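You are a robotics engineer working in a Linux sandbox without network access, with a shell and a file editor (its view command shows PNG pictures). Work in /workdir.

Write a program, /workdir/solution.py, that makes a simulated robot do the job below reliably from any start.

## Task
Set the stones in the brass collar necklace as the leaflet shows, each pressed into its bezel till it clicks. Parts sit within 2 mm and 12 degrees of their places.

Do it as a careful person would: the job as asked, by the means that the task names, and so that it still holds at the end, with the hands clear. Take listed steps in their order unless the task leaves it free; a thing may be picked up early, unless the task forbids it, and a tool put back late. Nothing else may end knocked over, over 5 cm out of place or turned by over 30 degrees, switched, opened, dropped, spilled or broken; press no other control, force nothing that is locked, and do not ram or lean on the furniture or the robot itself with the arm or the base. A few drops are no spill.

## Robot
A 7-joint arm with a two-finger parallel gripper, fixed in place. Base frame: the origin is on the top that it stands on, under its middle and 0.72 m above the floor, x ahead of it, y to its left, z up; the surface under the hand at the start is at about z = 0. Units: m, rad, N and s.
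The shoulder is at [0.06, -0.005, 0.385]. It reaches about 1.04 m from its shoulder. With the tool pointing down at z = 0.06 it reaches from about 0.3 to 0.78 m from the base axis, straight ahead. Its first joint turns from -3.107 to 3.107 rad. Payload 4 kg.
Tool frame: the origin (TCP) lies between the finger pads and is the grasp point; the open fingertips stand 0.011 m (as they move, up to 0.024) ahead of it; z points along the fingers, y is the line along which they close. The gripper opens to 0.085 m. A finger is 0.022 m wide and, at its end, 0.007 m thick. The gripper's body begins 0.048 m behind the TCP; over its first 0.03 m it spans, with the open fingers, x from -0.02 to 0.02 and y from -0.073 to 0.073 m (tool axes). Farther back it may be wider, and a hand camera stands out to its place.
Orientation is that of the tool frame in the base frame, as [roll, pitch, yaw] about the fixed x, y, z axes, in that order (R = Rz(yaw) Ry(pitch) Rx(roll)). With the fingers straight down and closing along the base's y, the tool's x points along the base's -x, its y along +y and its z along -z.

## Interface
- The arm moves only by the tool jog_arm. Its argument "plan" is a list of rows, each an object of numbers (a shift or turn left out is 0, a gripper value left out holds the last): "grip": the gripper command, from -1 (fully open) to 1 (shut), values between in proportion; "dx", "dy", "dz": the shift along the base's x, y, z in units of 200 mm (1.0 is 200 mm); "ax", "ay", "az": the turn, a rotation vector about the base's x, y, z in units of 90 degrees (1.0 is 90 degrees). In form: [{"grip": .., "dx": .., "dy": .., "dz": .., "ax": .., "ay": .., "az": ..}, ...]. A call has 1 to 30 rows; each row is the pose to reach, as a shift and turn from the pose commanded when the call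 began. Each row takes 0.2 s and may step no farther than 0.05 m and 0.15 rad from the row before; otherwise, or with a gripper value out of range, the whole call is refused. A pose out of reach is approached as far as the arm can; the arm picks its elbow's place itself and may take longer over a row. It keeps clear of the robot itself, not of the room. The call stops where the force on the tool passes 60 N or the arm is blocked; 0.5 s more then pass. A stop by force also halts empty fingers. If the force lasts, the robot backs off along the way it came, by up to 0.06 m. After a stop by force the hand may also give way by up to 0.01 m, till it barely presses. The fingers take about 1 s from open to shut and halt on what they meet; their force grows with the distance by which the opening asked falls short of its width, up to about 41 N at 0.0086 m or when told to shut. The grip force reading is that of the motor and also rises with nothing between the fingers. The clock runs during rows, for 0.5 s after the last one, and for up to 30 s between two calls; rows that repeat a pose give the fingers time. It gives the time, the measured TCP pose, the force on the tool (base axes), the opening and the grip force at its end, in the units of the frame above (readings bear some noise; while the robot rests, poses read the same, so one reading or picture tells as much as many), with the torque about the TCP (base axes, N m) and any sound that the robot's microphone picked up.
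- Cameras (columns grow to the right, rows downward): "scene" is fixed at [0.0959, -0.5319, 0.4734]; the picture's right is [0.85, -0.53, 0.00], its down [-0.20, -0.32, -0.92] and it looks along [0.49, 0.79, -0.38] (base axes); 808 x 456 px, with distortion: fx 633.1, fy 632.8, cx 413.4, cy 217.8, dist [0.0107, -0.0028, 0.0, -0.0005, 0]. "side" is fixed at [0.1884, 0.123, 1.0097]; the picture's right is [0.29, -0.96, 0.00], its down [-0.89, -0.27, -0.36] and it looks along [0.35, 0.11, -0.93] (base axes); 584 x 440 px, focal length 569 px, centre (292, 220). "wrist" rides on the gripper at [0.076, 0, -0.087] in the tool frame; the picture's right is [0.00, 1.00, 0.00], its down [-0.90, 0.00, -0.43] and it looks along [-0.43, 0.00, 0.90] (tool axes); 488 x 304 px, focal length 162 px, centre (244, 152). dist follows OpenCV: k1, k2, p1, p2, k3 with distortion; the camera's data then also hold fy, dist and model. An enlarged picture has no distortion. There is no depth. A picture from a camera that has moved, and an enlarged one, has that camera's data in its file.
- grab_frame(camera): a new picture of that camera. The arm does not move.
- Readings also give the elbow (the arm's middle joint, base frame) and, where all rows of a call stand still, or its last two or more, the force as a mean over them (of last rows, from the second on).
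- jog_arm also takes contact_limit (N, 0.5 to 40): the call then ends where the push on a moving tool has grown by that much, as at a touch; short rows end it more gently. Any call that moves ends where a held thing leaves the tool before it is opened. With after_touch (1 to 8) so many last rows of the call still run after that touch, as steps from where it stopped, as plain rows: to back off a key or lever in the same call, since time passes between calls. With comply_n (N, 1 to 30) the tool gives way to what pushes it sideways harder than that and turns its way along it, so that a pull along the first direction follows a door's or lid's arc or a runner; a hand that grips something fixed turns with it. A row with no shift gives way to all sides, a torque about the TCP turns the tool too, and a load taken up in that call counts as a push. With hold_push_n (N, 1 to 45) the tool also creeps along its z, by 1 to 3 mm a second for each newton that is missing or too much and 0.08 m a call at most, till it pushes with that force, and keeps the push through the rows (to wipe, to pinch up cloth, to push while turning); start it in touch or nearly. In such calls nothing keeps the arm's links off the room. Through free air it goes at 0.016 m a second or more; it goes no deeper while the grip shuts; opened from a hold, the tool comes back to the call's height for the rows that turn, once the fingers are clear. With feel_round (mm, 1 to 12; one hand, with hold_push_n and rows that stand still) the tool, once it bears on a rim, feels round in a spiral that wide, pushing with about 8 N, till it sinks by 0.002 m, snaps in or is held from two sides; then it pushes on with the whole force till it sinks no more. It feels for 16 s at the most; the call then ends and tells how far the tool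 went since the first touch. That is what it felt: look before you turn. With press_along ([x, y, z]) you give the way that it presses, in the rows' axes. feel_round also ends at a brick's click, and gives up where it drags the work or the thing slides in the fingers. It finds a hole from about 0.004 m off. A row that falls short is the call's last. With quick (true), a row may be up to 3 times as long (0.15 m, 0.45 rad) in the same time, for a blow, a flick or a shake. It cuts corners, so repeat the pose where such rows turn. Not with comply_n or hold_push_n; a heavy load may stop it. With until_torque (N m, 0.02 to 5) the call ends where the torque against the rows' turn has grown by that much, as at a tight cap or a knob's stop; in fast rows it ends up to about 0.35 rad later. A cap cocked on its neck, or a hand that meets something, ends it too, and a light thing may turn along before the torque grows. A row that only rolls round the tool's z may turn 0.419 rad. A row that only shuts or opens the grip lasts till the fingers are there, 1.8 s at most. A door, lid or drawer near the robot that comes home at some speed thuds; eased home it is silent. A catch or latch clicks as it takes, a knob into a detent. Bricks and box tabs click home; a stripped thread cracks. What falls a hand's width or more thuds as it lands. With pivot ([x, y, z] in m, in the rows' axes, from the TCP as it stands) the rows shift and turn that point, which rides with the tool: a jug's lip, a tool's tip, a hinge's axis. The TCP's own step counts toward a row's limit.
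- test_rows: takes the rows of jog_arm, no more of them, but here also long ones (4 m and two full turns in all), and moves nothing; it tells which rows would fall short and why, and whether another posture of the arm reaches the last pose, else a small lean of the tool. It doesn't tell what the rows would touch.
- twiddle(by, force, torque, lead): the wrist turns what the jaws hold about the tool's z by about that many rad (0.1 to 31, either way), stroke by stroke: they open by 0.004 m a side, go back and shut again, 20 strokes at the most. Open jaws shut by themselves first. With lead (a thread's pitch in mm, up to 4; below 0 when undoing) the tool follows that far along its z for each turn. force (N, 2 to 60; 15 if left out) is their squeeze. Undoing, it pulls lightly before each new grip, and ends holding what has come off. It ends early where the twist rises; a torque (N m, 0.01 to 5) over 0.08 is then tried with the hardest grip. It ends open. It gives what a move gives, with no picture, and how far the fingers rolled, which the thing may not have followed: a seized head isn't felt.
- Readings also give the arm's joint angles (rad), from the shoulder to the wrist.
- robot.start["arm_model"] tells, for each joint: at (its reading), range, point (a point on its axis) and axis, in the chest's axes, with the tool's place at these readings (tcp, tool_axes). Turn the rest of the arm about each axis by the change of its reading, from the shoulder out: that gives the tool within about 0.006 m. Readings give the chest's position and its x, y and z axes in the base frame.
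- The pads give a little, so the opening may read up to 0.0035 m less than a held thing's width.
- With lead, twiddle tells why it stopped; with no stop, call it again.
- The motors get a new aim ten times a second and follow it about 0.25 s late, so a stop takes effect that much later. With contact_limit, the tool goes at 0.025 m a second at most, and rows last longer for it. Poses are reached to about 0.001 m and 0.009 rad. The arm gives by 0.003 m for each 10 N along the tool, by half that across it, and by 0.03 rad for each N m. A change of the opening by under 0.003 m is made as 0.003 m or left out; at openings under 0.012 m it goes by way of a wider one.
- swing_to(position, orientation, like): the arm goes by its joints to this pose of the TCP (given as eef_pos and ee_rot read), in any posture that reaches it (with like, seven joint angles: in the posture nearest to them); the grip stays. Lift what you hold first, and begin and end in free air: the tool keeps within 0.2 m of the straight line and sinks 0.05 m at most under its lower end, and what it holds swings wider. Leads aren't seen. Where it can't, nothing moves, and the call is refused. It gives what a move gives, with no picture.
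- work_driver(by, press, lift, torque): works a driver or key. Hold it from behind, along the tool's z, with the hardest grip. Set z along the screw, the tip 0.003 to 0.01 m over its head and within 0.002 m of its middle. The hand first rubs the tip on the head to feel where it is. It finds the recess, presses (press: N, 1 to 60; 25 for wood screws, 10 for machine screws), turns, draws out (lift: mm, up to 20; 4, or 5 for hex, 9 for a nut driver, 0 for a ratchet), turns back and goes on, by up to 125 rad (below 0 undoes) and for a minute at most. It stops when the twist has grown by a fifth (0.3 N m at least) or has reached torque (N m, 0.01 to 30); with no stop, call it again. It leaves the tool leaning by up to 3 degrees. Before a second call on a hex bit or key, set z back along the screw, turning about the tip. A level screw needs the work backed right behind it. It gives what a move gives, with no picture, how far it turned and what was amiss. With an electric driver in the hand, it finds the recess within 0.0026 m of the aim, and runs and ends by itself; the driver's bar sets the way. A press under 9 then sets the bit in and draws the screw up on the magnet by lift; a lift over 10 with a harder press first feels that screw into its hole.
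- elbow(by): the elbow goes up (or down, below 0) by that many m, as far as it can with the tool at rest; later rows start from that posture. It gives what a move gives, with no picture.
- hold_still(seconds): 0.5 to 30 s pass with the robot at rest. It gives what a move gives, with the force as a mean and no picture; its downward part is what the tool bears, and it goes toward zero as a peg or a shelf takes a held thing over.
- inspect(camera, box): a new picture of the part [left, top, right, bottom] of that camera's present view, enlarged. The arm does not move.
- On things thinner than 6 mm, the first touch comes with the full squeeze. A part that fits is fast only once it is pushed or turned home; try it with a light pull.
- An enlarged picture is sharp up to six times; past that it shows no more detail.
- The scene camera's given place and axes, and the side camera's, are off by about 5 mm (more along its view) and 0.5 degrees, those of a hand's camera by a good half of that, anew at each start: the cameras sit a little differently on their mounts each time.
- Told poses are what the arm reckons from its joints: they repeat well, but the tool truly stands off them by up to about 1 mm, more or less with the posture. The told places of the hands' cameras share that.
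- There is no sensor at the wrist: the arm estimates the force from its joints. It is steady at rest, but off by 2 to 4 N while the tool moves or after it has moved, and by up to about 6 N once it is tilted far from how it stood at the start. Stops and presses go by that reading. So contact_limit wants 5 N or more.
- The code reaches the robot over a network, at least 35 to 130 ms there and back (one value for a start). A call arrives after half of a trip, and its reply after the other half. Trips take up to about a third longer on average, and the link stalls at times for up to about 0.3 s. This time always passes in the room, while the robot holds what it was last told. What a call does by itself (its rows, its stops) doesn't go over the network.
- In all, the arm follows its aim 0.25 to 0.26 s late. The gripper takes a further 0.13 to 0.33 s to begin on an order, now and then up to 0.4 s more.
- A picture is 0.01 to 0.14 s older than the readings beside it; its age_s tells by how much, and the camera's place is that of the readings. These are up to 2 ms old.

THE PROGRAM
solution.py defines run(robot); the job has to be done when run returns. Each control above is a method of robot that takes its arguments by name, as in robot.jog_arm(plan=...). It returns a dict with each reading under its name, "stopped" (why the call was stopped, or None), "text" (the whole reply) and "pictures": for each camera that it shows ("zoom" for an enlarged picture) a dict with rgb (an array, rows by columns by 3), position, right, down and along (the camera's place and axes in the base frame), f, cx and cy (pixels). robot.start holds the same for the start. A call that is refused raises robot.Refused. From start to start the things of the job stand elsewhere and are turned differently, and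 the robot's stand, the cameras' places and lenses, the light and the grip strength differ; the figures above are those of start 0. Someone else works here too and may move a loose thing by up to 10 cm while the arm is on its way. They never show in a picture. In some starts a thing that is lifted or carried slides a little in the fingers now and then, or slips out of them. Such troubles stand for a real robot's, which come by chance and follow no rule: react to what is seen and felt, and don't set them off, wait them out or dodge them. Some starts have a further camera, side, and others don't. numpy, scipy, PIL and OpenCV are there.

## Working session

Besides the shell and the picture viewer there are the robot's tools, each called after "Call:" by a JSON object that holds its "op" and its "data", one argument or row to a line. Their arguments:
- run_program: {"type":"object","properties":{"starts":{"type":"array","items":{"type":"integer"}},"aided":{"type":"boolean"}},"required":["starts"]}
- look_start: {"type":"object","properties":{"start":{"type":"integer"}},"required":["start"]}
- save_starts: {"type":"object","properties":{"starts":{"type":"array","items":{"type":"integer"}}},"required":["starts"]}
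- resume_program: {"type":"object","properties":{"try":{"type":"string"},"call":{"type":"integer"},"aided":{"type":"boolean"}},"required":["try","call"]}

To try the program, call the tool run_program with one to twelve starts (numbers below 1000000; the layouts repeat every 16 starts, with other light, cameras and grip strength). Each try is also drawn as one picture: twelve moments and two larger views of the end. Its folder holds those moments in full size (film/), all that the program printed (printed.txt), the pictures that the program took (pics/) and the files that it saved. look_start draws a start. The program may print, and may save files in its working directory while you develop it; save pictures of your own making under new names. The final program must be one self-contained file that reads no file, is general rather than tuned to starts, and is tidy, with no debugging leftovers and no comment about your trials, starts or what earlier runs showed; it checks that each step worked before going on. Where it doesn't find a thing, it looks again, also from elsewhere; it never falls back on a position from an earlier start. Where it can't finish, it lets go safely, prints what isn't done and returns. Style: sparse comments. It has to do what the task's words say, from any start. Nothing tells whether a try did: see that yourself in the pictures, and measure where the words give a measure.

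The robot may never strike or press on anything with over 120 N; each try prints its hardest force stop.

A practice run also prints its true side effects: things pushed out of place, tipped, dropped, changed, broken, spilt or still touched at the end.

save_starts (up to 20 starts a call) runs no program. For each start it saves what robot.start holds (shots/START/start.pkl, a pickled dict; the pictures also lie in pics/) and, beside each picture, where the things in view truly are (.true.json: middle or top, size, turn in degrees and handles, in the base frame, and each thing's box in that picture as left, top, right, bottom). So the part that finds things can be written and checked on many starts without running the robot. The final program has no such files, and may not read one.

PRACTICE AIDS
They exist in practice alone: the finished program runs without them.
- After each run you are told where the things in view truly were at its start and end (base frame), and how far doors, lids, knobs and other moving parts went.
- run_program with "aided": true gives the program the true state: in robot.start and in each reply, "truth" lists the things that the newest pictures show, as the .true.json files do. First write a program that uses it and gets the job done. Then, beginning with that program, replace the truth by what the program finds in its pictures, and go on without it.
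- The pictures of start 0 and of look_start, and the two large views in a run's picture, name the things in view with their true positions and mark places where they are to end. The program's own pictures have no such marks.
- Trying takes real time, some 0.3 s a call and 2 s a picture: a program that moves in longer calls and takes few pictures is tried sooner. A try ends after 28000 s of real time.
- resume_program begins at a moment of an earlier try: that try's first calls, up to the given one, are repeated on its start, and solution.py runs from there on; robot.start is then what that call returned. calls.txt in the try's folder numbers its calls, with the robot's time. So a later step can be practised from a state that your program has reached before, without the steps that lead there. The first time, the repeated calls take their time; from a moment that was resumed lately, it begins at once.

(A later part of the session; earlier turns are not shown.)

```bash
cd /workdir; cat src/a_model.py src/b_vision.py
```

```text
"""Sets the stones in the brass collar, in the order of the leaflet's steps."""
from dataclasses import dataclass, field, replace
from functools import lru_cache
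from itertools import product

import cv2
import numpy as np
from scipy import ndimage
from scipy.optimize import least_squares
from scipy.spatial.transform import Rotation

MM = 1e-3
UP = np.array([0.0, 0.0, 1.0])

SHAPE = {"red": "round", "white": "round", "teal": "oval", "blue": "square",
         "orange": "drop", "green": "drop"}
SYMMETRY = {"round": 0, "oval": 2, "square": 4, "drop": 1}
# Hue in degrees, its spread, and the least saturation.
HUES = {"red": (-3, 13, 0.25), "orange": (25, 8, 0.42), "green": (113, 28, 0.2),
        "teal": (175, 18, 0.22), "blue": (230, 15, 0.3)}

# The leaflet's steps: colour and bezel middle in mm. The collar's y points to the clasp.
LEAFLET = [
    [("red", -66.2, 4.2), ("white", -48.1, -13.9), ("red", -25.3, -25.5), ("white", 0.0, -29.5),
     ("red", 25.3, -25.5), ("white", 48.1, -13.9), ("red", 66.2, 4.2)],
    [("teal", -65.7, -38.1), ("blue", -34.5, -53.9), ("teal", 0.0, -59.5),
     ("blue", 34.5, -53.9), ("teal", 65.7, -38.1)],
    [("orange", -35.0, -88.0), ("green", 0.0, -92.2), ("orange", 35.0, -88.0)],
]
PLATE_CIRCLE = (-29.5 * MM, 87.5 * MM)
NECK_CIRCLE = (52.0 * MM, 68.0 * MM)
TRAY_HALF = np.array([0.293, 0.143])
# The jig's stops: ranges of x and y.
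STOPS = [((-0.098, -0.0875), (-0.06, 0.013)), ((0.0875, 0.098), (-0.06, 0.013)),
         ((-0.022, 0.022), (-0.128, -0.117)), ((-0.022, 0.022), (0.117, 0.128))]

# Heights over the felt.
SEAT, LIP, BEZEL_FLOOR, RIM, POST, STOP = np.array([0.8, 2.4, 2.8, 4.1, 3.8, 8.0]) * MM
TRAY_HEIGHT, FELT_GIVE = 24.2 * MM, 0.8 * MM
STONE_WAIST, STONE_SIDE, STONE_HEIGHT = 2.7 * MM, 8 * MM, 12 * MM
BEZEL_PLAY = 0.5 * MM

# Fingertips ahead of the TCP, when shut and when a stone's width apart.
TIP_SHUT, TIP = 24.4 * MM, 24.7 * MM
CAMERA_IN_TOOL = np.array([0.076, 0.0, -0.087])
MAX_OPENING = 0.085
PAD_HALF, FINGER_END = 11 * MM, 7 * MM
# The fingertips stay this far over a stone's foot, so that they clear the bezel's rim.
BITE = 3.5 * MM
PITCH_RANGE = (-0.75, 0.97)


class GiveUp(Exception):
    pass


def wrap(angle):
    return (angle + np.pi) % (2 * np.pi) - np.pi


def direction(angle):
    return np.array([np.cos(angle), np.sin(angle), 0.0])


def rot_z(angle):
    return Rotation.from_rotvec(angle * UP).as_matrix()


def place(pose, points):
    """Points of a thing at pose (x, y, z, yaw), or at each of many poses, in the base frame."""
    pose = np.asarray(pose)[..., None, :]
    c, s = np.cos(pose[..., 3]), np.sin(pose[..., 3])
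    x, y, z = np.atleast_2d(points).T
    return np.stack([c * x - s * y, s * x + c * y, z + 0 * c], -1) + pose[..., :3]


def local(pose, points):
    return (np.asarray(points) - pose[:3]) @ rot_z(pose[3])


@lru_cache(None)
def outline(shape, count=48):
    """A stone's girdle and its outward normals."""
    t = (np.arange(count) + 0.5) * 2 * np.pi / count
    c, s = np.cos(t), np.sin(t)
    if shape == "round":
        x, y = 7 * c, 7 * s
    elif shape == "oval":
        x, y = 9 * c, 12 * s
    elif shape == "square":
        x, y = 8 * np.array([c, s]) / (abs(c) ** 5 + abs(s) ** 5) ** 0.2
    else:
        u = 1 - abs(t - np.pi / 2) / (np.pi / 2)
        x = np.where(s > 0, 9 * np.sign(c) * (1 - u * u), 9 * c)
        y = np.where(s > 0, 17.3 * u, 9 * s) - 4
    points = np.c_[x, y, 0 * x] * MM
    normals = np.cross(np.roll(points, -1, 0) - np.roll(points, 1, 0), UP)
    return points, normals / np.linalg.norm(normals, axis=1)[:, None]


@lru_cache(None)
def body(shape):
    """Points on a stone's surface, from the middle of its foot."""
    girdle, normals = outline(shape)
    rings = [girdle - normals * 0.4 * MM, girdle + UP * 0.6 * MM]
    for a in np.radians([0, 15, 30, 45, 60, 75]):
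        rings.append(girdle * np.cos(a) + UP * (STONE_SIDE + (STONE_HEIGHT - STONE_SIDE) * np.sin(a)))
    return np.vstack(rings)


@dataclass(eq=False)
class Bezel:
    colour: str
    at: np.ndarray
    step: int
    filled: bool = False
    done: bool = False

    @property
    def shape(self):
        return SHAPE[self.colour]

    def pose(self, collar):
        return np.r_[place(collar, self.at)[0], collar[3]]


@dataclass(eq=False)
class Stone:
    """A loose stone; its pose is under its middle, level with its lowest point."""
    colour: str
    pose: np.ndarray
    strength: float = 1.0
    upright: bool = False
    lean: np.ndarray = field(default_factory=lambda: np.eye(3))

    @property
    def shape(self):
        return SHAPE[self.colour]

    @property
    def axis(self):
        return rot_z(self.pose[3]) @ self.lean[:, 2]

    @property
    def middle(self):
        return self.pose[:3] + UP * STONE_HEIGHT / 2

    def leaned(self, points=None):
        """Points of the upright stone, or its whole body, as it leans, from its pose."""
        whole = body(self.shape) @ self.lean.T
        origin = np.r_[self.lean[:2, 2] * STONE_HEIGHT / 2, whole[:, 2].min()]
        return (whole if points is None else points @ self.lean.T) - origin


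@dataclass
class Load:
    """A held stone: its foot in the tool frame, its yaw from the heading, and the pitch to put it down at."""
    colour: str
    foot: np.ndarray
    yaw: float
    pitch: float
    upright: bool
    true: bool

    @property
    def shape(self):
        return SHAPE[self.colour]


def make_bezels():
    return [Bezel(colour, np.array([x, y, 0.0]) * MM, step)
            for step, row in enumerate(LEAFLET) for colour, x, y in row]


def sample(image, uv, outside=0):
    flat = (uv - 0.5).astype(np.float32).reshape(-1, uv.shape[-2], 2)
    values = cv2.remap(image, flat, None, cv2.INTER_LINEAR, borderValue=(outside,) * 4)
    return values.reshape(uv.shape[:-1] + image.shape[2:])


def ramp(value, low, high):
    return np.clip((value - low) / (high - low), 0, 1).astype(np.float32)


class View:
    """A picture and its camera; mount corrects the told pose (shift and turn, camera axes)."""

    def __init__(self, picture, mount=np.zeros(6)):
        self.picture = picture
        self.rgb = np.asarray(picture["rgb"], np.float32)
        self.size = np.array(self.rgb.shape[1::-1])
        self.f = picture["f"]
        self.centre = np.array([picture["cx"], picture["cy"]])
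        self.told = Rotation.from_matrix(np.array([picture[k] for k in ("right", "down", "along")]).T)
        self.remount(mount)

    def remount(self, mount):
        self.p = np.asarray(self.picture["position"]) + self.told.apply(mount[:3])
        self.R = (self.told * Rotation.from_rotvec(mount[3:])).as_matrix()
        return self

    def project(self, points):
        q = (points - self.p) @ self.R
        uv = self.centre + self.f * q[..., :2] / np.maximum(q[..., 2:], 1e-3)
        return np.clip(uv, -1e4, 1e4)

    def sees(self, points, margin=2):
        uv = self.project(points)
        return np.all((uv > margin) & (uv < self.size - margin), -1)

    def scale(self, point):
        """Pixels per metre at that point."""
        return self.f / ((point - self.p) @ self.R[:, 2])

    def on_level(self, uv, z):
        ray = self.R @ np.r_[(uv - self.centre) / self.f, 1]
        return self.p + ray * (z - self.p[2]) / ray[2]

    def slopes(self, channels, sigma):
        """Gradient images, scaled so that a step of height one gives one."""
        sigma = max(sigma, 0.8)
        smooth = cv2.GaussianBlur(channels, (0, 0), sigma) * np.float32(2.5 * sigma)
        return np.gradient(smooth, axis=1), np.gradient(smooth, axis=0)


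class Plan:
    """A level rectangle in a frame's axes, onto which pictures are rectified."""

    def __init__(self, frame, x_range, y_range, cell):
        self.frame, self.cell, self.corner = frame, cell, np.array([x_range[0], y_range[0]])
        self.x, self.y = np.meshgrid(np.arange(*x_range, cell), np.arange(*y_range, cell))
        flat = np.c_[self.x.ravel(), self.y.ravel(), np.zeros(self.x.size)]
        self.points = place(frame, flat).reshape(self.x.shape + (3,))

    def draw(self, view, image):
        return sample(image, view.project(self.points))


def brass_mask(rgb):
    r, b = rgb[..., 0], rgb[..., 2]
    return np.maximum(ramp((r - b) / (r + b + 20), 0.22, 0.42), ramp(r, 170, 230))


def climb(score, start, span, counts=7, rounds=3):
    """Maximises score(poses) on a grid about start that shrinks from round to round."""
    best, span = np.array(start, float), np.array(span, float)
    axes = [np.linspace(-1, 1, n) if s else [0.0] for s, n in np.broadcast(span, counts)]
    grid = np.array(list(product(*axes)))
    for _ in range(rounds):
        poses = best + grid * span
        values = score(poses)
        best = poses[values.argmax()]
        span = span * 2.4 / (np.asarray(counts) - 1)
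    return best, float(values.max())


def collar_template(plan, bezels, yaw):
    x, y, _ = local(np.r_[0, 0, 0, yaw], plan.points).transpose(2, 0, 1)
    y = y + PLATE_CIRCLE[0]
    from_neck, from_middle = np.hypot(x, y - NECK_CIRCLE[0]), np.hypot(x, y - PLATE_CIRCLE[0])
    image = ((from_middle < PLATE_CIRCLE[1]) & (from_neck > NECK_CIRCLE[1])).astype(np.float32)
    for bezel in bezels:
        hole = place([0, 0, 0, yaw], outline(bezel.shape)[0] + bezel.at - [0, PLATE_CIRCLE[0], 0])
        corners = np.round((hole[:, :2] - plan.corner) / plan.cell * 16).astype(np.int32)
        cv2.fillConvexPoly(image, corners, 0.4 if bezel.filled else 0.0, shift=4)
    return cv2.GaussianBlur(image, (0, 0), 0.8)


def match_collar(view, bezels, felt, centre, reach, cell, yaws):
    """The collar's pose, to a cell or so, and its correlation with the picture."""
    half = 0.096
    span = (-reach - half, reach + half)
    plan = Plan(np.r_[centre[:2], felt + BEZEL_FLOOR, 0], span, span, cell)
    patch = Plan(np.zeros(4), (-half, half), (-half, half), cell)
    shine = np.sqrt(np.maximum(view.rgb @ np.float32([1, 0.5, -0.7]), 0))
    blur = max(0.3, 0.4 * cell * view.scale(plan.frame[:3]))
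    image = plan.draw(view, cv2.GaussianBlur(shine, (0, 0), min(blur, 4)))
    image[~view.sees(plan.points)] = 7
    image += np.indices(image.shape).sum(0) % 2 * np.float32(0.5)
    best = (None, -1.0)
    for yaw in yaws:
        fit = cv2.matchTemplate(image, collar_template(patch, bezels, yaw), cv2.TM_CCOEFF_NORMED)
        _, value, _, spot = cv2.minMaxLoc(fit)
        if value > best[1]:
            middle = centre[:2] + np.array(spot) * cell - reach
            origin = place(np.r_[middle, felt, yaw], [0, -PLATE_CIRCLE[0], 0])[0]
            best = (np.r_[origin, yaw], value)
    return best


def fit_outline(view, slopes, rate, pose, points, span, counts=7):
    """Moves the pose till its outline lies on the picture's edges; span is (x, y, z, yaw, swelling)."""
    uv = view.project(place(pose, points))
    tangents = np.roll(uv, -1, 0) - np.roll(uv, 1, 0)
    normals = tangents[:, ::-1] * [1, -1] / (np.linalg.norm(tangents, axis=1)[:, None] + 1e-9)
    normals *= np.sign(np.sum(normals * (uv - uv.mean(0))))
    swell = normals * view.scale(pose[:3])

    def response(poses):
        at = view.project(place(poses[..., :4], points)) + swell * poses[..., 4, None, None]
        return rate(sum(sample(slope, at).reshape(at.shape[:-1] + (-1,)) * normals[:, [k]]
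                        for k, slope in enumerate(slopes)))

    best, _ = climb(lambda poses: response(poses).mean(-1), np.r_[pose, 0], span, counts)
    return best[:4], response(best)


def rising(slope):
    return slope[..., 0]


def falling(slope):
    return -slope[..., 0]


def changing(slope):
    size = np.linalg.norm(slope, axis=-1)
    return size / (size + 0.3)


def find_bezels(view, collar, bezels, reach):
    """Where the dark floors of these bezels are seen: {bezel: pixel of its middle}."""
    mask = brass_mask(view.rgb)
    scale = view.scale(place(collar, bezels[0].at)[0])
    coarse, fine = view.slopes(mask, scale * 0.9 * MM), view.slopes(mask, scale * 0.25 * MM)
    found = {}
    for bezel in bezels:
        girdle, normals = outline(bezel.shape)
        pose = bezel.pose(collar)
        # The floor is bounded by the rim's top on the near side and by the wall's foot beyond.
        near = ((local(pose, view.p) - girdle) * normals).sum(1) > 0
        edge = girdle + normals * BEZEL_PLAY + np.where(near, RIM, BEZEL_FLOOR)[:, None] * UP
        if view.sees(place(pose, edge)).all():
            pose, _ = fit_outline(view, coarse, rising, pose, edge, (reach, reach, 0, 0, 0), 11)
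            pose, response = fit_outline(view, fine, rising, pose, edge, (0.8 * MM, 0.8 * MM, 0, 0, 1 * MM), 9)
            if np.mean(response > 0.2) > 0.8:
                found[bezel] = view.project(pose[:3] + UP * BEZEL_FLOOR)
    return found


def fit_collar(view, collar, found):
    """The collar's pose from the bezels found, and how many of them agree with it."""
    seen = np.array([view.on_level(uv, collar[2] + BEZEL_FLOOR)[:2] for uv in found.values()])
    model = np.array([bezel.at for bezel in found])

    def misfit(xy_yaw):
        return place(np.insert(xy_yaw, 2, 0), model)[:, :2] - seen

    def residual(xy_yaw):
        return np.r_[misfit(xy_yaw).ravel() / (0.15 * MM), (xy_yaw[2] - collar[3]) / 0.01]

    best = least_squares(residual, collar[[0, 1, 3]], loss="soft_l1").x
    return np.insert(best, 2, collar[2]), int(np.sum(np.linalg.norm(misfit(best), axis=1) < 0.8 * MM))


def fit_mount(sightings, collar):
    """The wrist camera's mounting error and the collar's pose, from several views of the bezels."""
    def residual(v):
        pose = collar + np.insert(v[6:9], 2, 0) * MM
        parts = [v[:3] / 3, v[3:6] / 6, v[9:10] / 5, v[10:] / 0.2]
        for (view, found), sag in zip(sightings, v[10:].reshape(-1, 3)):
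            points = place(pose, [bezel.at * (1 + v[9] * MM) + UP * BEZEL_FLOOR for bezel in found]) + sag * MM
            error = view.remount(v[:6] * MM).project(points) - np.array(list(found.values()))
            parts.append(error.ravel() / view.scale(points.mean(0)) / (0.2 * MM))
        return np.concatenate(parts)

    v = least_squares(residual, np.zeros(10 + 3 * len(sightings)), loss="soft_l1").x
    trace('  scale', v[9])  #dbg
    return v[:6] * MM, collar + np.insert(v[6:9], 2, 0) * MM


def likeness(rgb, colour):
    """How much each pixel looks like a stone of that colour."""
    hue, saturation, value = cv2.split(cv2.cvtColor(cv2.GaussianBlur(rgb, (0, 0), 0.7), cv2.COLOR_RGB2HSV))
    if colour == "white":
        return ramp(saturation, 0.36, 0.22) * value / np.float32(170)
    middle, spread, least = HUES[colour]
    off = abs((hue - middle + 180) % 360 - 180)
    return ramp(off, spread + 5, spread) * ramp(saturation * value / (value + 12), least, least + 0.15)


def spot_stones(view, frame, reach, colours):
    """Patches of stone colour and size round a point: (colour, position, strength)."""
    cell = 1 * MM
    span = (-reach - 0.02, reach + 0.02)
    plan = Plan(frame, span, span, cell)
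    seen = view.sees(plan.points) & (np.hypot(plan.x, plan.y) < reach)
    radius = np.hypot(*np.mgrid[-20:21, -20:21]) * cell
    spots = []
    for colour in colours:
        sizes = np.linalg.norm(outline(SHAPE[colour])[0], axis=1)
        image = plan.draw(view, likeness(view.rgb, colour))
        core, ring = (cv2.filter2D(image, -1, (part / part.sum()).astype(np.float32)) for part in
                      (radius < sizes.mean() - 0.5 * MM, abs(radius - sizes.max() - 5 * MM) < 2 * MM))
        strength = (core - 1.3 * ring) / np.maximum(core, 0.7)
        peaks = seen & (strength > 0.3) & (core == ndimage.maximum_filter(core, 13))
        for at in sorted(zip(*np.nonzero(peaks)), key=lambda at: -strength[at]):
            if all(np.linalg.norm(plan.points[at] - p) > 0.012 for c, p, _ in spots if c == colour):
                spots.append((colour, plan.points[at], float(strength[at])))
    return spots


def silhouette(view, points, pose, count=56):
    """Evenly spaced points of a stone's body that lie on its outline in this view."""
    uv = view.project(place(pose, points)).astype(np.float32)
    loop = cv2.convexHull(uv, returnPoints=False).ravel()
    loop = np.r_[loop, loop[0]]
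    length = np.r_[0, np.cumsum(np.linalg.norm(np.diff(uv[loop], axis=0), axis=1))]
    marks = np.arange(count) * length[-1] / count
    return np.array([np.interp(marks, length, points[loop, k]) for k in range(3)]).T


def rough_stone(view, colour, pose, reach):
    """A stone's pose from its colour patch, whichever way it is turned, and the patch's contrast."""
    shape = SHAPE[colour]
    slopes = view.slopes(likeness(view.rgb, colour), view.scale(pose[:3]) * 1 * MM)
    turns = np.arange(0, 2 * np.pi / SYMMETRY[shape] - 0.01, np.pi / 12) if SYMMETRY[shape] else [0.0]
    fits = []
    for turn in turns:
        start = pose + [0, 0, 0, turn]
        span = (reach, reach, 0, 0.13 * (shape != "round"), 0)
        fits.append(fit_outline(view, slopes, falling, start, silhouette(view, body(shape), start), span, (9, 9, 3, 5, 3)))
    pose, response = max(fits, key=lambda fit: fit[1].mean())
    return pose, float(response.mean())


def tones(rgb):
    light = np.log(rgb + 25)
    return light - np.float32(0.5) * light.mean(-1, keepdims=True)


def fine_stone(view, stone, pose, reach=1 * MM):
    """A stone's pose from its edges, and the share of its outline that shows as an edge."""
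    channels = tones(view.rgb)
    for sigma, span, turn in ((0.35 * MM, reach, 0.15), (0.2 * MM, 0.4 * MM, 0.04)):
        slopes = view.slopes(channels, view.scale(pose[:3]) * sigma)
        spans = (span, span, 0, turn * (stone.shape != "round"), 0.4 * MM)
        pose, response = fit_outline(view, slopes, changing, pose, silhouette(view, stone.leaned(), pose), spans, (9, 9, 3, 7, 5))
    return pose, float(np.mean(response > 0.25))


def triangulate(top, slant, level, doubt):
    """Where two lines of sight, each (camera, point), meet; a point of the second."""
    def on_level(sight, z):
        camera, point = sight
        return camera + (point - camera) * (z - camera[2]) / (point[2] - camera[2])

    gap, higher = (on_level(top, z) - on_level(slant, z) for z in (level, level + 1 * MM))
    rate = (higher - gap) / MM
    point = on_level(slant, level - gap @ rate / (rate @ rate + (0.15 * MM / doubt) ** 2))
    return point, float(np.linalg.norm(point - on_level(top, point[2])))
```

```bash
cd /workdir; cat src/c_arm.py src/d_room.py
```

```text
def hand_axes(heading, pitch=0.0):
    """Fingers down, the camera toward heading; a positive pitch swings the fingers that way."""
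    return rot_z(heading) @ np.diag([1.0, -1.0, -1.0]) @ Rotation.from_euler("y", pitch).as_matrix()


@dataclass
class Pose:
    p: np.ndarray
    heading: float
    pitch: float = 0.0

    @property
    def R(self):
        return hand_axes(self.heading, self.pitch)

    def shifted(self, by):
        return Pose(self.p + by, self.heading, self.pitch)

    def at_height(self, z):
        return Pose(np.r_[self.p[:2], z], self.heading, self.pitch)

    def backed_to(self, z):
        """Drawn back along the fingers to that height, if it is lower."""
        return self.shifted(max(z - self.p[2], 0) * (UP - np.tan(np.clip(self.pitch, -0.6, 0.6)) * direction(self.heading)))


def pose_of(p, R):
    return Pose(p, np.arctan2(R[0, 1], -R[1, 1]), np.arctan2(R[2, 0], -R[2, 2]))


class Arm:
    MAX_TWIST = np.radians(150)

    def __init__(self, robot):
        self.robot, self.state = robot, robot.start
        model = robot.start["arm_model"]
        chest, axes = np.array(robot.start["chest position"]), np.array(robot.start["chest axes"])
        joints = chest + np.array(model["point"] + [model["tcp"]]) @ axes
        self.shoulder = np.r_[joints[0, :2], joints[1, 2]]
        upper, fore, self.hand_length = (np.linalg.norm(joints[a] - joints[b]) for a, b in ((1, 3), (3, 5), (5, 7)))
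        folded = np.sqrt(upper ** 2 + fore ** 2 + 2 * upper * fore * np.cos(model["range"][3][1]))
        self.span = (folded + 0.02, upper + fore - 0.015)
        self.wide = View(robot.start["pictures"]["wrist"])
        self.lever = self.wide.told.inv().apply(self.wide.p - self.p)
        self.mount = np.zeros(6)
        self.grip = -1.0
        self.snaps = 0
        self.aim_p, self.aim_R = self.p, self.R

    @property
    def p(self):
        return np.array(self.state["eef_pos"], float)

    @property
    def R(self):
        return Rotation.from_euler("xyz", self.state["ee_rot"]).as_matrix()

    @property
    def pose(self):
        return pose_of(self.p, self.R)

    @property
    def width(self):
        return self.state["gripper_width"]

    @property
    def push(self):
        return self.state["force"][2]

    def wrist(self, pose):
        return pose.p - pose.R[:, 2] * self.hand_length - self.shoulder

    def twist(self, pose):
        """The camera's side as seen from the shoulder; the last joint follows it."""
        wrist = self.wrist(pose)
        return wrap(pose.heading - np.arctan2(wrist[1], wrist[0]))

    def reaches(self, pose):
        stretch = np.linalg.norm(self.wrist(pose))
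        return self.span[0] < stretch < self.span[1] and abs(self.twist(pose)) < self.MAX_TWIST

    def note(self, reply):
        self.state = reply
        heard = " ".join(line for line in reply["text"].splitlines() if line.startswith("heard"))
        self.snaps += "snap" in heard or "click" in heard
        for line in reply["text"].splitlines():  #dbg
            if ("heard" in line and "snap" not in line) or (line.split(":")[0] not in self.robot.start and not line.startswith(("joints allow", "heard", "stopped in row", "mean force"))): trace("      >", line[:150])  #dbg

    def send(self, waypoints, **options):
        """Runs through (position, axes) waypoints; False if the arm was stopped."""
        for first in range(0, len(waypoints), 20):
            part = waypoints[first:first + 20]
            rows = []
            for p, R in part:
                turn = Rotation.from_matrix(R @ self.aim_R.T).as_rotvec()
                values = np.r_[self.grip, (p - self.aim_p) / 0.2, turn / (np.pi / 2)]
                rows.append(dict(zip(("grip", "dx", "dy", "dz", "ax", "ay", "az"), map(float, values))))
            self.note(self.robot.jog_arm(plan=rows, **options))
            self.aim_p, self.aim_R = part[-1]
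            if self.state["stopped"]:
                self.aim_p, self.aim_R = self.p, self.R
                return False
        return True

    def path(self, goals, stride):
        """Waypoints through the goals, turning the way that keeps the last joint in its range."""
        start = self.pose
        start.p = self.aim_p
        last_joint = self.state["joint angles"][-1]
        twist = last_joint + wrap(self.twist(start) - last_joint)
        waypoints = []
        for goal in goals:
            swing = wrap(goal.heading - self.twist(goal) - start.heading + twist)
            end_twist = self.twist(goal)
            if abs(wrap(goal.heading - start.heading)) < 0.05 and abs(swing) < 0.1:
                end_twist = twist + wrap(end_twist - twist)
            turn, tilt, shift = swing + end_twist - twist, goal.pitch - start.pitch, goal.p - start.p
            rows = max(np.linalg.norm(shift) / stride, np.hypot(turn, tilt) / 0.125)
            if rows < 0.01 and goal is not goals[-1]:
                continue
            for k in np.linspace(0, 1, int(rows) + 2)[1:]:
                waypoints.append((start.p + k * shift, hand_axes(start.heading + k * turn, start.pitch + k * tilt)))
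            start, twist = goal, end_twist
        return waypoints

    def move(self, *goals, stride=0.04, **options):
        """Moves through free air; False if the last goal was not reached."""
        if not self.send(self.path(goals, stride), **options):
            return False
        miss = np.linalg.norm(self.p - self.aim_p)
        if miss > 2 * MM:
            self.aim_p, self.aim_R = self.p, self.R
        return miss < 4 * MM

    def nudge(self, shift, axes=None, stride=0.004, **options):
        """Shifts the commanded pose, whatever the tool bears."""
        count = int(np.linalg.norm(shift) / stride) + 1
        axes = self.aim_R if axes is None else axes
        return self.send([(self.aim_p + shift * k / count, axes) for k in range(1, count + 1)], **options)

    def settle(self, goal, tolerance):
        """Closes in on a goal. The arm steps by a millimetre, so it comes down anew till it lands near."""
        bias = np.zeros(3)
        for attempt in range(10):
            self.move(goal.shifted(bias + UP * 4 * MM), goal.shifted(bias), stride=0.02)
            self.rest()
            miss = goal.p - self.p
            if np.linalg.norm(miss[:2]) < tolerance * (1 + 0.06 * attempt) and abs(miss[2]) < 1 * MM:
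                trace("   settle", attempt, miss * 1e3, bias * 1e3)  #dbg
                return True
            bias = np.clip(bias + miss * 0.4, -1.5 * MM, 1.5 * MM)
        return np.linalg.norm(miss) < 1.2 * MM

    def rest(self):
        self.note(self.robot.hold_still(seconds=0.5))

    def set_opening(self, opening, now=True):
        self.grip = float(np.clip(1 - 2 * opening / MAX_OPENING, -1, 1))
        if now:
            before = self.p
            self.nudge(np.zeros(3))
            if np.linalg.norm(self.p - before) > 1.5 * MM:
                self.aim_p = self.p

    def wrist_view(self, picture):
        """The camera's place is taken from the tool's, so that both share one reckoning."""
        position = self.p + View(picture).told.apply(self.lever)
        return View(dict(picture, position=position), self.mount)

    def picture(self, camera="wrist"):
        picture = self.robot.grab_frame(camera=camera)["pictures"][camera]
        return self.wrist_view(picture) if camera == "wrist" else View(picture)

    def pixels(self, tool_points):
        start = self.robot.start
        R = Rotation.from_euler("xyz", start["ee_rot"]).as_matrix()
        return self.wide.remount(self.mount).project(tool_points @ R.T + start["eef_pos"])

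    def zoom(self, points):
        """An enlarged wrist picture that holds these points, taken at rest."""
        self.rest()
        size = self.wide.size
        uv = self.pixels((points - self.p) @ self.R)
        low, high = np.clip(uv.min(0), 0, size), np.clip(uv.max(0), 0, size)
        half = size / 2 * np.clip(np.max((high - low) / size), 1 / 6, 1)
        middle = np.clip((low + high) / 2, half, size - half)
        box = [int(round(v)) for v in (*(middle - half), *(middle + half))]
        return self.wrist_view(self.robot.inspect(camera="wrist", box=box)["pictures"]["zoom"])

    def hidden(self, view, point):
        """Whether the hand may hide that point from the wrist camera."""
        eye, at = (view.p - self.p) @ self.R, (point - self.p) @ self.R
        if at[0] > PAD_HALF:
            return False
        _, y, z = eye + (at - eye) * (eye[0] - PAD_HALF) / (eye[0] - at[0])
        return z < TIP + 0.008 and abs(y) < self.width / 2 + 0.02 + 0.6 * (TIP - z)


def rectangle(x_range, y_range, z, step=0.004):
    """Points along the border of a level rectangle."""
    xs, ys = (np.linspace(*span, int(np.ptp(span) / step) + 2) for span in (x_range, y_range))
    return np.array([(x, y, z) for x, y in (*product(xs, y_range), *product(x_range, ys))])


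def ring(centre, radius, count=8):
    return centre + radius * np.array([direction(a) for a in np.arange(count) * 2 * np.pi / count])


@lru_cache(None)
def hand_points(gap_mm):
    """Points on the hull of the fingers, the gripper, its fittings and the wrist, in the tool frame."""
    gap = gap_mm * MM / 2
    # Sections: z, and the half widths along x and y.
    z, x, y = np.array([(-0.075, 0.02, 0.073), (-0.048, 0.02, 0.068), (-0.03, 0.02, 0.058), (-0.012, 0.014, gap + 0.03),
                        (0.0, 0.012, gap + 0.014), (0.012, 0.011, gap + 0.01), (TIP, 0.011, gap + 0.007)]).T
    parts = [rectangle(*np.outer([np.interp(at, z, x), np.interp(at, z, y)], (-1, 1)), at, 0.014)
             for at in np.linspace(z[0], TIP, 12)]
    parts += [ring(UP * at, 0.04, 14) for at in (-0.085, -0.11, -0.14, -0.17, -0.2)]
    parts += [ring(UP * at, 0.047) for at in (-0.26, -0.32)]
    parts += [rectangle((-0.057, -0.035), (-0.019, 0.019), at, 0.02) for at in (-0.076, -0.098, -0.12)]
    parts += [[(x, y, z) for x, z in ((0.06, -0.09), (0.087, -0.078), (0.1, -0.102)) for y in (-0.016, 0, 0.016)]]
    parts += [rectangle((0.04, 0.083), (-0.046, 0.046), at, 0.04) for at in (-0.128, -0.16)]
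    return np.vstack(parts)


def box_distance(points, low, high):
    outside = np.maximum(np.array(low) - points, points - np.array(high))
    return np.linalg.norm(np.maximum(outside, 0), axis=-1) + np.minimum(outside.max(-1), 0)


def room_distance(points, tray):
    """The least distance of these points from the robot's stand and from the leaflet behind the tray."""
    stand = box_distance(points, (-0.088, -0.128, 0.055), (0.126, 0.223, 0.101))
    pedestal = np.maximum(np.linalg.norm(points[:, :2] - (0.0, 0.045), axis=1) - 0.11, points[:, 2] - 0.06)
    column = np.linalg.norm(points[:, :2] - (0.06, 0.0), axis=1) - 0.06
    pole = np.linalg.norm(points[:, :2] - (-0.05, 0.175), axis=1) - 0.06
    x, y, z = local(tray, points).T
    leaflet = np.max([(0.165 + 0.45 * z - y) * 0.9, abs(x) - 0.26, z - 0.25, y - 0.4], axis=0)
    return min(part.min() for part in (stand, pedestal, column, pole, leaflet))


def room_clearance(pose, tray, opening):
    """How far the hand is from the room's things, and its body from the stones."""
    hull = hand_points(round(opening / MM))
    points = pose.p + hull @ pose.R.T
    return min(room_distance(points, tray), points[hull[:, 2] < -0.02, 2].min() - tray[2] - 0.01)


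def finger_clearance(pose, opening, obstacles):
    """The least distance of these points from the fingers and from the space between them."""
    x, y, z = ((obstacles - pose.p) @ pose.R).T
    outer = opening / 2 + FINGER_END + 0.55 * np.maximum(TIP - z, 0)
    return np.max([abs(x) - PAD_HALF, abs(y) - outer, z - TIP], axis=0).min()


def stone_width(shape, yaw):
    """A stone's width between the pads, at that yaw from the hand's heading."""
    return np.ptp(outline(shape)[0] @ direction(np.pi / 2 - yaw))


def grip_yaws(shape):
    """The yaws from the hand's heading at which a stone sits squarely between the pads."""
    if shape == "round":
        return np.arange(24) * np.pi / 12
    return np.arange(4) * np.pi / 2 if shape == "square" else np.array([-np.pi / 2, np.pi / 2])


def pad_contacts(stone, heading):
    """Where the pads meet a stone: the point between them, its width, and how far it is out of square."""
    girdle = place(stone.pose, stone.leaned(outline(stone.shape)[0] + UP * STONE_WAIST))
    across = direction(heading + np.pi / 2)
    reach = (girdle - girdle.mean(0)) @ across
    left, right = (np.average(girdle, 0, np.exp(side * reach / (0.2 * MM))) for side in (1, -1))
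    width = np.ptp(place(stone.pose, stone.leaned()) @ across)
    return (left + right) / 2, width, np.linalg.norm(np.cross(left - right, across)) / width


def righting(stone, heading, pitch):
    """The pitch at which to put a stone down, and its tilt then: on its foot if that can be, else on its side."""
    tilt = np.arctan2(stone.axis @ direction(heading), stone.axis[2])
    end = np.clip(pitch + tilt, *PITCH_RANGE)
    if abs(pitch + tilt - end) < 0.7:
        return end, abs(pitch + tilt - end)
    for side in (np.pi / 2, -np.pi / 2):
        end = pitch + wrap(tilt - side)
        if abs(tilt) > 2 and PITCH_RANGE[0] - 0.03 < end < PITCH_RANGE[1] + 0.03:
            return end, np.pi / 2
    return pitch, 2 * np.pi


@dataclass
class Grasp:
    """How to take a stone; foot is the tool's point on which the stone will stand at end_pitch."""
    pose: Pose
    width: float
    opening: float
    foot: np.ndarray
    end_pitch: float = 0.0
    direct: bool = False


def square_grasp(stone, heading):
    """The grasp from which a stone can be pressed into its bezel."""
    width = pad_contacts(stone, heading)[1]
    pose = Pose(stone.pose[:3] + UP * (BITE + TIP), heading)
    return Grasp(pose, width, width + 10 * MM, UP * (BITE + TIP), direct=True)


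def free_grasp(stone, heading, pitch, end_pitch, floor):
    """A grasp whose pads stay over the floor, here and when the stone is put down, and how poor it is."""
    waist, width, _ = pad_contacts(stone, heading)
    axes, down = hand_axes(heading, pitch), -hand_axes(0, end_pitch)[2]
    stands = np.max((place(stone.pose, stone.leaned()) - waist) @ axes @ down)
    x, inset = (grid.ravel() * MM for grid in np.mgrid[-10:10.1:0.5, -2:9.1:0.25])
    band = np.linspace(-STONE_WAIST, STONE_WAIST, 5)[:, None, None] * (stone.axis @ axes)
    inside = np.minimum(PAD_HALF - abs(x + band[..., 0]), inset - band[..., 2])

    def over_pads(angle):
        return PAD_HALF * abs(np.sin(angle)) + x * np.sin(angle) + inset * np.cos(angle)

    fall = np.maximum(over_pads(end_pitch) + 0.3 * MM - stands, 0) / MM
    scrape = np.maximum(over_pads(pitch) + floor - waist[2], 0) / MM
    poor = np.exp(-inside / (1.5 * MM)).clip(0, 3).mean(0) * 3 + 0.35 * fall ** 2 + 10 * scrape + 20 * abs(x)
    best = poor.argmin()
    held = np.array([x[best], 0, TIP - inset[best]])
    foot = held + down * (stands + fall[best] * MM)
    trace("   free", held * 1e3, "fall", fall[best], "inside", inside[:, best] * 1e3) if VERBOSE else 0  #dbg
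    return Grasp(Pose(waist - axes @ held, heading, pitch), width, width + 10 * MM, foot, end_pitch), poor[best]


VERBOSE = False  #dbg
```

```bash
cd /workdir; cat src/e_job.py
```

```text
class Bench:
    """What is known of the workplace, and how to move and look round in it."""

    def __init__(self, robot):
        self.arm = Arm(robot)
        self.bezels = make_bezels()
        self.stones, self.posts, self.mirages = [], [], []
        self.collar = self.tray = self.load = None

    @property
    def felt(self):
        return self.tray[2]

    @property
    def cruise(self):
        """The TCP's height at which a held stone clears all others."""
        return self.felt + 0.054

    def allowed(self, pose, opening=0.03, margin=0.004):
        return self.arm.reaches(pose) and room_clearance(pose, self.tray, opening) > margin

    def leeway(self, pose, overreach):
        stretch = np.linalg.norm(self.arm.wrist(pose))
        return min(stretch - self.arm.span[0] + overreach, self.arm.span[1] + overreach - stretch,
                   room_clearance(pose, self.tray, self.arm.width) - 0.002)

    def routes(self, start, goal):
        start, goal = start.backed_to(self.cruise), goal.backed_to(self.cruise)
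        hub = place(self.tray, [0, -0.06, 0])[0]
        for height in (self.cruise, 0.16, 0.24, 0.33):
            first, last = (pose.at_height(max(pose.p[2], height)) for pose in (start, goal))
            yield [start, first, last, goal]
            for level in (height, max(first.p[2], last.p[2])):
                turns = [Pose(np.r_[hub[:2], level], pose.heading, np.clip(pose.pitch, -0.3, 0.3)) for pose in (first, last)]
                yield [start, first, *turns, last, goal]

    def travel(self, goal):
        """Goes to the goal over the stones, and round or over the stand and the leaflet."""
        arm = self.arm
        for overreach, route in product((0.008, 0.035), self.routes(arm.pose, goal)):
            least = min(0, self.leeway(arm.pose, overreach), self.leeway(goal, overreach)) - 0.5 * MM
            if all(self.leeway(pose_of(p, R), overreach) > least for p, R in arm.path(route, 0.015)):
                if len(route) > 4 or route[1].p[2] > max(self.cruise, arm.p[2]) + 1e-3: trace("  route", len(route), route[1].p[2])  #dbg
                arrived = arm.move(*route, goal, stride=0.025 if self.load else 0.04)
                if not arrived: trace("  TRAVEL FAILED", str(arm.state["stopped"])[:60], arm.p, goal.p, goal.pitch, arm.state["joint angles"])  #dbg
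                return arrived
        trace("  NO ROUTE", arm.pose, goal)  #dbg
        return False

    def viewpoint(self, point, distance, heading=None, slant=0.0):
        """A pose from which the wrist camera has a free view of the point, from above or aslant."""
        heading = self.arm.pose.heading if heading is None else heading
        turns = np.radians(np.arange(-45, 46, 15) if slant else np.arange(-180, 180, 20))
        options = []
        for turn, pitch, angle, extra in product(turns, (0.1, 0.0, 0.3, -0.2, -0.4, -0.6),
                                                 (0.0, 0.25, 0.5, 0.75, 1.0), (0.0, 0.04, 0.08)):
            if -0.1 < angle + pitch < 0.42:
                cost = 0.3 * abs(turn) + abs(pitch - 0.1) + 4 * abs(angle - slant) + 15 * extra
                options.append((cost, heading + turn, pitch, angle, distance + extra))
        for _, side, pitch, angle, length in sorted(options):
            sight = length * (np.cos(angle) * UP + np.sin(angle) * direction(side))
            pose = Pose(point + sight - hand_axes(side, pitch) @ CAMERA_IN_TOOL, side, pitch)
            if (pose.p[2] >= self.cruise and self.allowed(pose, margin=0.012)
                    and room_distance(point + np.linspace(0.2, 1, 20)[:, None] * sight, self.tray) > 0.01):
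                return pose
        return None

    # The collar

    def collar_middle(self):
        return place(self.collar, [0, -0.045, BEZEL_FLOOR])[0]

    def collar_view(self):
        return self.arm.zoom(ring(self.collar_middle(), 0.082))

    def sight_collar(self, reach):
        """Goes over the collar's supposed place and finds it there; False if it is not there."""
        pose = self.viewpoint(self.collar_middle(), 0.24)
        if pose is None or not self.travel(pose):
            return False
        self.arm.rest()
        middle = place(self.collar, [0, PLATE_CIRCLE[0], 0])[0]
        view = self.arm.picture()
        guess, _ = match_collar(view, self.bezels, self.felt, middle, reach, 2 * MM, np.radians(np.arange(0, 360, 4)))
        before, self.collar = self.collar, guess
        if self.refine_collar(self.collar_view()):
            return True
        self.collar = before
        return False

    def refine_collar(self, view):
        middle = place(self.collar, [0, PLATE_CIRCLE[0], 0])[0]
        yaws = self.collar[3] + np.radians(np.arange(-5, 5.1, 1))
        guess, value = match_collar(view, self.bezels, self.felt, middle, 0.012, 1 * MM, yaws)
        empty = [bezel for bezel in self.bezels if not bezel.filled]
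        found = find_bezels(view, guess, empty, 3 * MM)
        trace("refine", value, len(found), guess)  #dbg
        if value < 0.55 or len(found) < 0.4 * len(empty):
            return {}
        self.collar, _ = fit_collar(view, guess, found)
        return found

    def collar_guesses(self, views):
        yaws = np.radians(np.arange(0, 360, 6))
        guesses = [match_collar(view, self.bezels, TRAY_HEIGHT, np.array([0.35, 0.0]), 0.7, 3 * MM, yaws)
                   for view in views]
        return [pose for pose, value in sorted(guesses, key=lambda guess: -guess[1]) if value > 0.5]

    def find_collar(self):
        arm = self.arm
        arm.set_opening(0.03, now=False)
        arm.move(arm.pose.at_height(max(arm.p[2], 0.36)))
        cameras = list(arm.robot.start["pictures"])
        for bearing in (None, 0.3, 1.0, -0.4, -1.1):
            if bearing is not None:
                arm.move(arm.pose.at_height(0.38), Pose(direction(bearing) * 0.5 + UP * 0.38, bearing, 0.2))
            for guess in self.collar_guesses([arm.picture(camera) for camera in cameras]):
                self.collar = self.tray = guess
                if self.sight_collar(0.05):
                    self.tray = self.collar
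                    return
        raise GiveUp("the collar was not found")

    def touch_felt(self):
        """Takes the felt's height by touch, inside the neck ring."""
        arm = self.arm
        spot = place(self.collar, [0, 0.025, TIP_SHUT])[0]
        pose = next(pose for pose in self.uprights(spot + UP * 0.012, arm.pose.heading) if self.allowed(pose))
        arm.set_opening(0.0, now=False)
        self.travel(pose.shifted(UP * 0.03))
        for _ in range(6):
            if arm.nudge(-UP * 0.02, stride=0.002, contact_limit=6):
                continue
            before = arm.p[2]
            arm.nudge(-UP * 0.004)
            if before - arm.p[2] < 1.5 * MM:
                level = arm.p[2] - TIP_SHUT + FELT_GIVE
                trace("felt", level, arm.state["force"])  #dbg
                arm.nudge(UP * 0.03, stride=0.02)
                self.collar, self.tray = (np.r_[pose[:2], level, pose[3]] for pose in (self.collar, self.tray))
                return
        raise GiveUp("the felt was not felt")

    @staticmethod
    def uprights(p, heading):
        turns = sorted(np.radians(np.arange(-180, 180, 15)), key=abs)
        return [Pose(p, heading + turn) for turn in turns]

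    def calibrate(self):
        """Finds how the wrist camera sits on its mount by viewing the bezels from all round."""
        arm = self.arm
        arm.set_opening(0.03, now=False)
        middle = self.collar_middle()
        bearing = np.arctan2(*(middle - arm.shoulder)[1::-1])
        # Twist in degrees, pitch, and the camera's place from the middle, in the heading's axes.
        stations = [(125, 0, (0.0, 0.0, 0.14)), (115, 0, (0.07, 0.04, 0.15)), (60, 0.25, (-0.03, -0.04, 0.16)),
                    (10, 0, (0.07, -0.04, 0.15)), (0, 0, (0.0, 0.03, 0.14)), (-55, -0.2, (0.1, 0.0, 0.17)),
                    (-65, 0, (0.0, -0.03, 0.14)), (-120, 0, (0.07, 0.04, 0.15))]
        sightings = []
        for twist, pitch, offset in stations[::1 if arm.twist(arm.pose) > 0 else -1]:
            heading = bearing + np.radians(twist)
            camera = middle + rot_z(heading) @ offset
            pose = Pose(camera - hand_axes(heading, pitch) @ CAMERA_IN_TOOL, heading, pitch)
            if self.allowed(pose) and self.travel(pose):
                view = self.collar_view()
                found = self.refine_collar(view)
                if found:
                    sightings.append((view, found))
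        if len(sightings) < 3:
            raise GiveUp("the bezels could not be made out")
        for _ in range(2):
            arm.mount, self.collar = fit_mount(sightings, self.collar)
            empty = [bezel for bezel in self.bezels if not bezel.filled]
            sightings = [(view, find_bezels(view.remount(arm.mount), self.collar, empty, 2 * MM) or found)
                         for view, found in sightings]
        self.tray = self.collar
        trace("mount", arm.mount * 1e3, "collar", self.collar * 1e3)  #dbg
        for view, found in sightings:  #dbg
            c, n = fit_collar(view, self.collar, found); trace("  view", len(found), n, (c - self.collar) * 1e3)  #dbg

    # The stones

    def on_tray(self, point):
        return np.all(abs(local(self.tray, point)[:2]) < TRAY_HALF)

    def ground(self, point, fingers=False):
        """The height at which a stone's foot is likely to be at that place, or that the fingers may go down to."""
        if not self.on_tray(point):
            return self.felt - TRAY_HEIGHT + 1.5 * MM * fingers
        if fingers:
            return self.felt + (RIM + 0.3 * MM if self.on_plate(point) else 0.7 * MM)
        if any(np.linalg.norm((point - post)[:2]) < 5 * MM for post in self.posts):
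            return self.felt + POST
        return self.felt + LIP * self.on_plate(point)

    def on_plate(self, point):
        x, y, _ = local(self.collar, point)
        return np.hypot(x, y - PLATE_CIRCLE[0]) < PLATE_CIRCLE[1] and np.hypot(x, y - NECK_CIRCLE[0]) > NECK_CIRCLE[1]

    def obstacles(self, but=None):
        parts = [place(self.tray, rectangle(*stop, STOP)) for stop in STOPS]
        parts += [place(self.tray, rectangle(*np.outer(TRAY_HALF, (-1, 1)), 2 * MM))]
        parts += [place(stone.pose, stone.leaned()) for stone in self.stones
                  if stone is not but and stone.strength > 0.5]
        parts += [place(bezel.pose(self.collar) + [0, 0, SEAT, 0], body(bezel.shape))
                  for bezel in self.bezels if bezel.filled and bezel is not but]
        parts += [ring(np.r_[post[:2], self.felt + POST], 6 * MM) for post in self.posts
                  if not isinstance(but, Stone) or np.linalg.norm((post - but.pose[:3])[:2]) > 5 * MM]
        return np.vstack(parts)

    def note_stones(self, view, centre, reach, first=False):
        """Brings the list of loose stones up to date round a point."""
        def covered(point):
            return (np.linalg.norm((point - centre)[:2]) < reach and view.sees(ring(point, 0.008)).all()
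                    and not self.arm.hidden(view, point))

        def taken(colour, point):
            others = [(b.colour, b.pose(self.collar)[:3]) for b in self.bezels if b.filled] + self.mirages
            return any(c == colour and np.linalg.norm((point - p)[:2]) < 0.008 for c, p in others)

        standing = [stone for stone in self.stones if stone.upright]
        self.stones = [stone for stone in self.stones if not covered(stone.middle)]
        wanted = sorted({bezel.colour for bezel in self.bezels if not bezel.filled})
        for colour, point, strength in spot_stones(view, np.r_[centre[:2], self.ground(centre) + 0.008, 0], reach, wanted):
            level = self.felt + POST if first and self.on_tray(point) else self.ground(point)
            point = view.on_level(view.project(point), level + 0.007)
            if not covered(point) or taken(colour, point) or local(self.tray, point)[1] > 0.165:
                continue
            pose, contrast = rough_stone(view, colour, np.r_[point[:2], level, 0], 4 * MM)
            if contrast > (0.22 if colour == "white" else 0.35) and strength > 0.4:
                self.stones = [stone for stone in self.stones if stone.colour != colour
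                               or np.linalg.norm((stone.pose - pose)[:2]) > 0.011]
                doubtful = colour == "white" and self.on_plate(point)
                upright = (first and not self.on_plate(point)) or any(
                    stone.colour == colour and np.linalg.norm((stone.pose - pose)[:2]) < 4 * MM for stone in standing)
                self.stones.append(Stone(colour, pose, strength * (0.5 if doubtful else 1), upright))

    def scan(self, x, y, first=False):
        centre = place(self.tray, [x, y, 0])[0]
        pose = self.viewpoint(centre, 0.24)
        if pose is not None and self.travel(pose):
            self.note_stones(self.arm.zoom(ring(centre, 0.105)), centre, 0.115, first)

    def survey(self):
        for x in sorted((-0.2, 0.2), key=lambda x: abs(x - local(self.tray, self.arm.p)[0])):
            self.scan(x, -0.045, first=True)
        self.posts = [stone.pose[:3] for stone in self.stones if self.on_tray(stone.pose[:3])]
        trace("survey", len(self.stones), [(s.colour, *np.round(local(self.tray, s.pose[:3])[:2] * 1e3).tolist()) for s in self.stones])  #dbg

    def locate(self, colour, near):
        """A loose stone of that colour; if none is known, the tray and the table round it are searched."""
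        def distance(tile):
            return np.linalg.norm(local(self.tray, near)[:2] - tile)

        def known(least):
            return [stone for stone in self.stones if stone.colour == colour and stone.strength > least]

        def nearest(stones):
            return min(stones, key=lambda stone: np.linalg.norm(stone.pose[:3] - near), default=None)

        wanted = sum(bezel.colour == colour and not bezel.filled for bezel in self.bezels)
        tray = sorted(product((-0.22, -0.075, 0.075, 0.22), (-0.075, 0.065)), key=distance)
        table = sorted([*product((-0.36, 0.36), (-0.2, -0.06, 0.08)), *product(np.arange(-3, 4, 2) * 0.07, (-0.21,))], key=distance)
        again = sorted(product(np.arange(-2, 3) * 0.14, (-0.14, 0.0, 0.11)), key=distance)
        close = [np.minimum(local(self.tray, near)[:2], (1, 0.1))]
        for tiles, least in ((close + tray, 0.55), (table, 0.2), (again, 0.2)):
            for tile in tiles:
                if len(known(least)) >= wanted:
                    return nearest(known(least))
                trace("  search", colour, tile)  #dbg
                self.scan(*tile)
        return nearest(known(0.0))

    def top_pose(self, point, heading):
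        """The pose that has the wrist camera right over the point."""
        return Pose(point - direction(heading) * CAMERA_IN_TOOL[0], heading).at_height(self.cruise)
```

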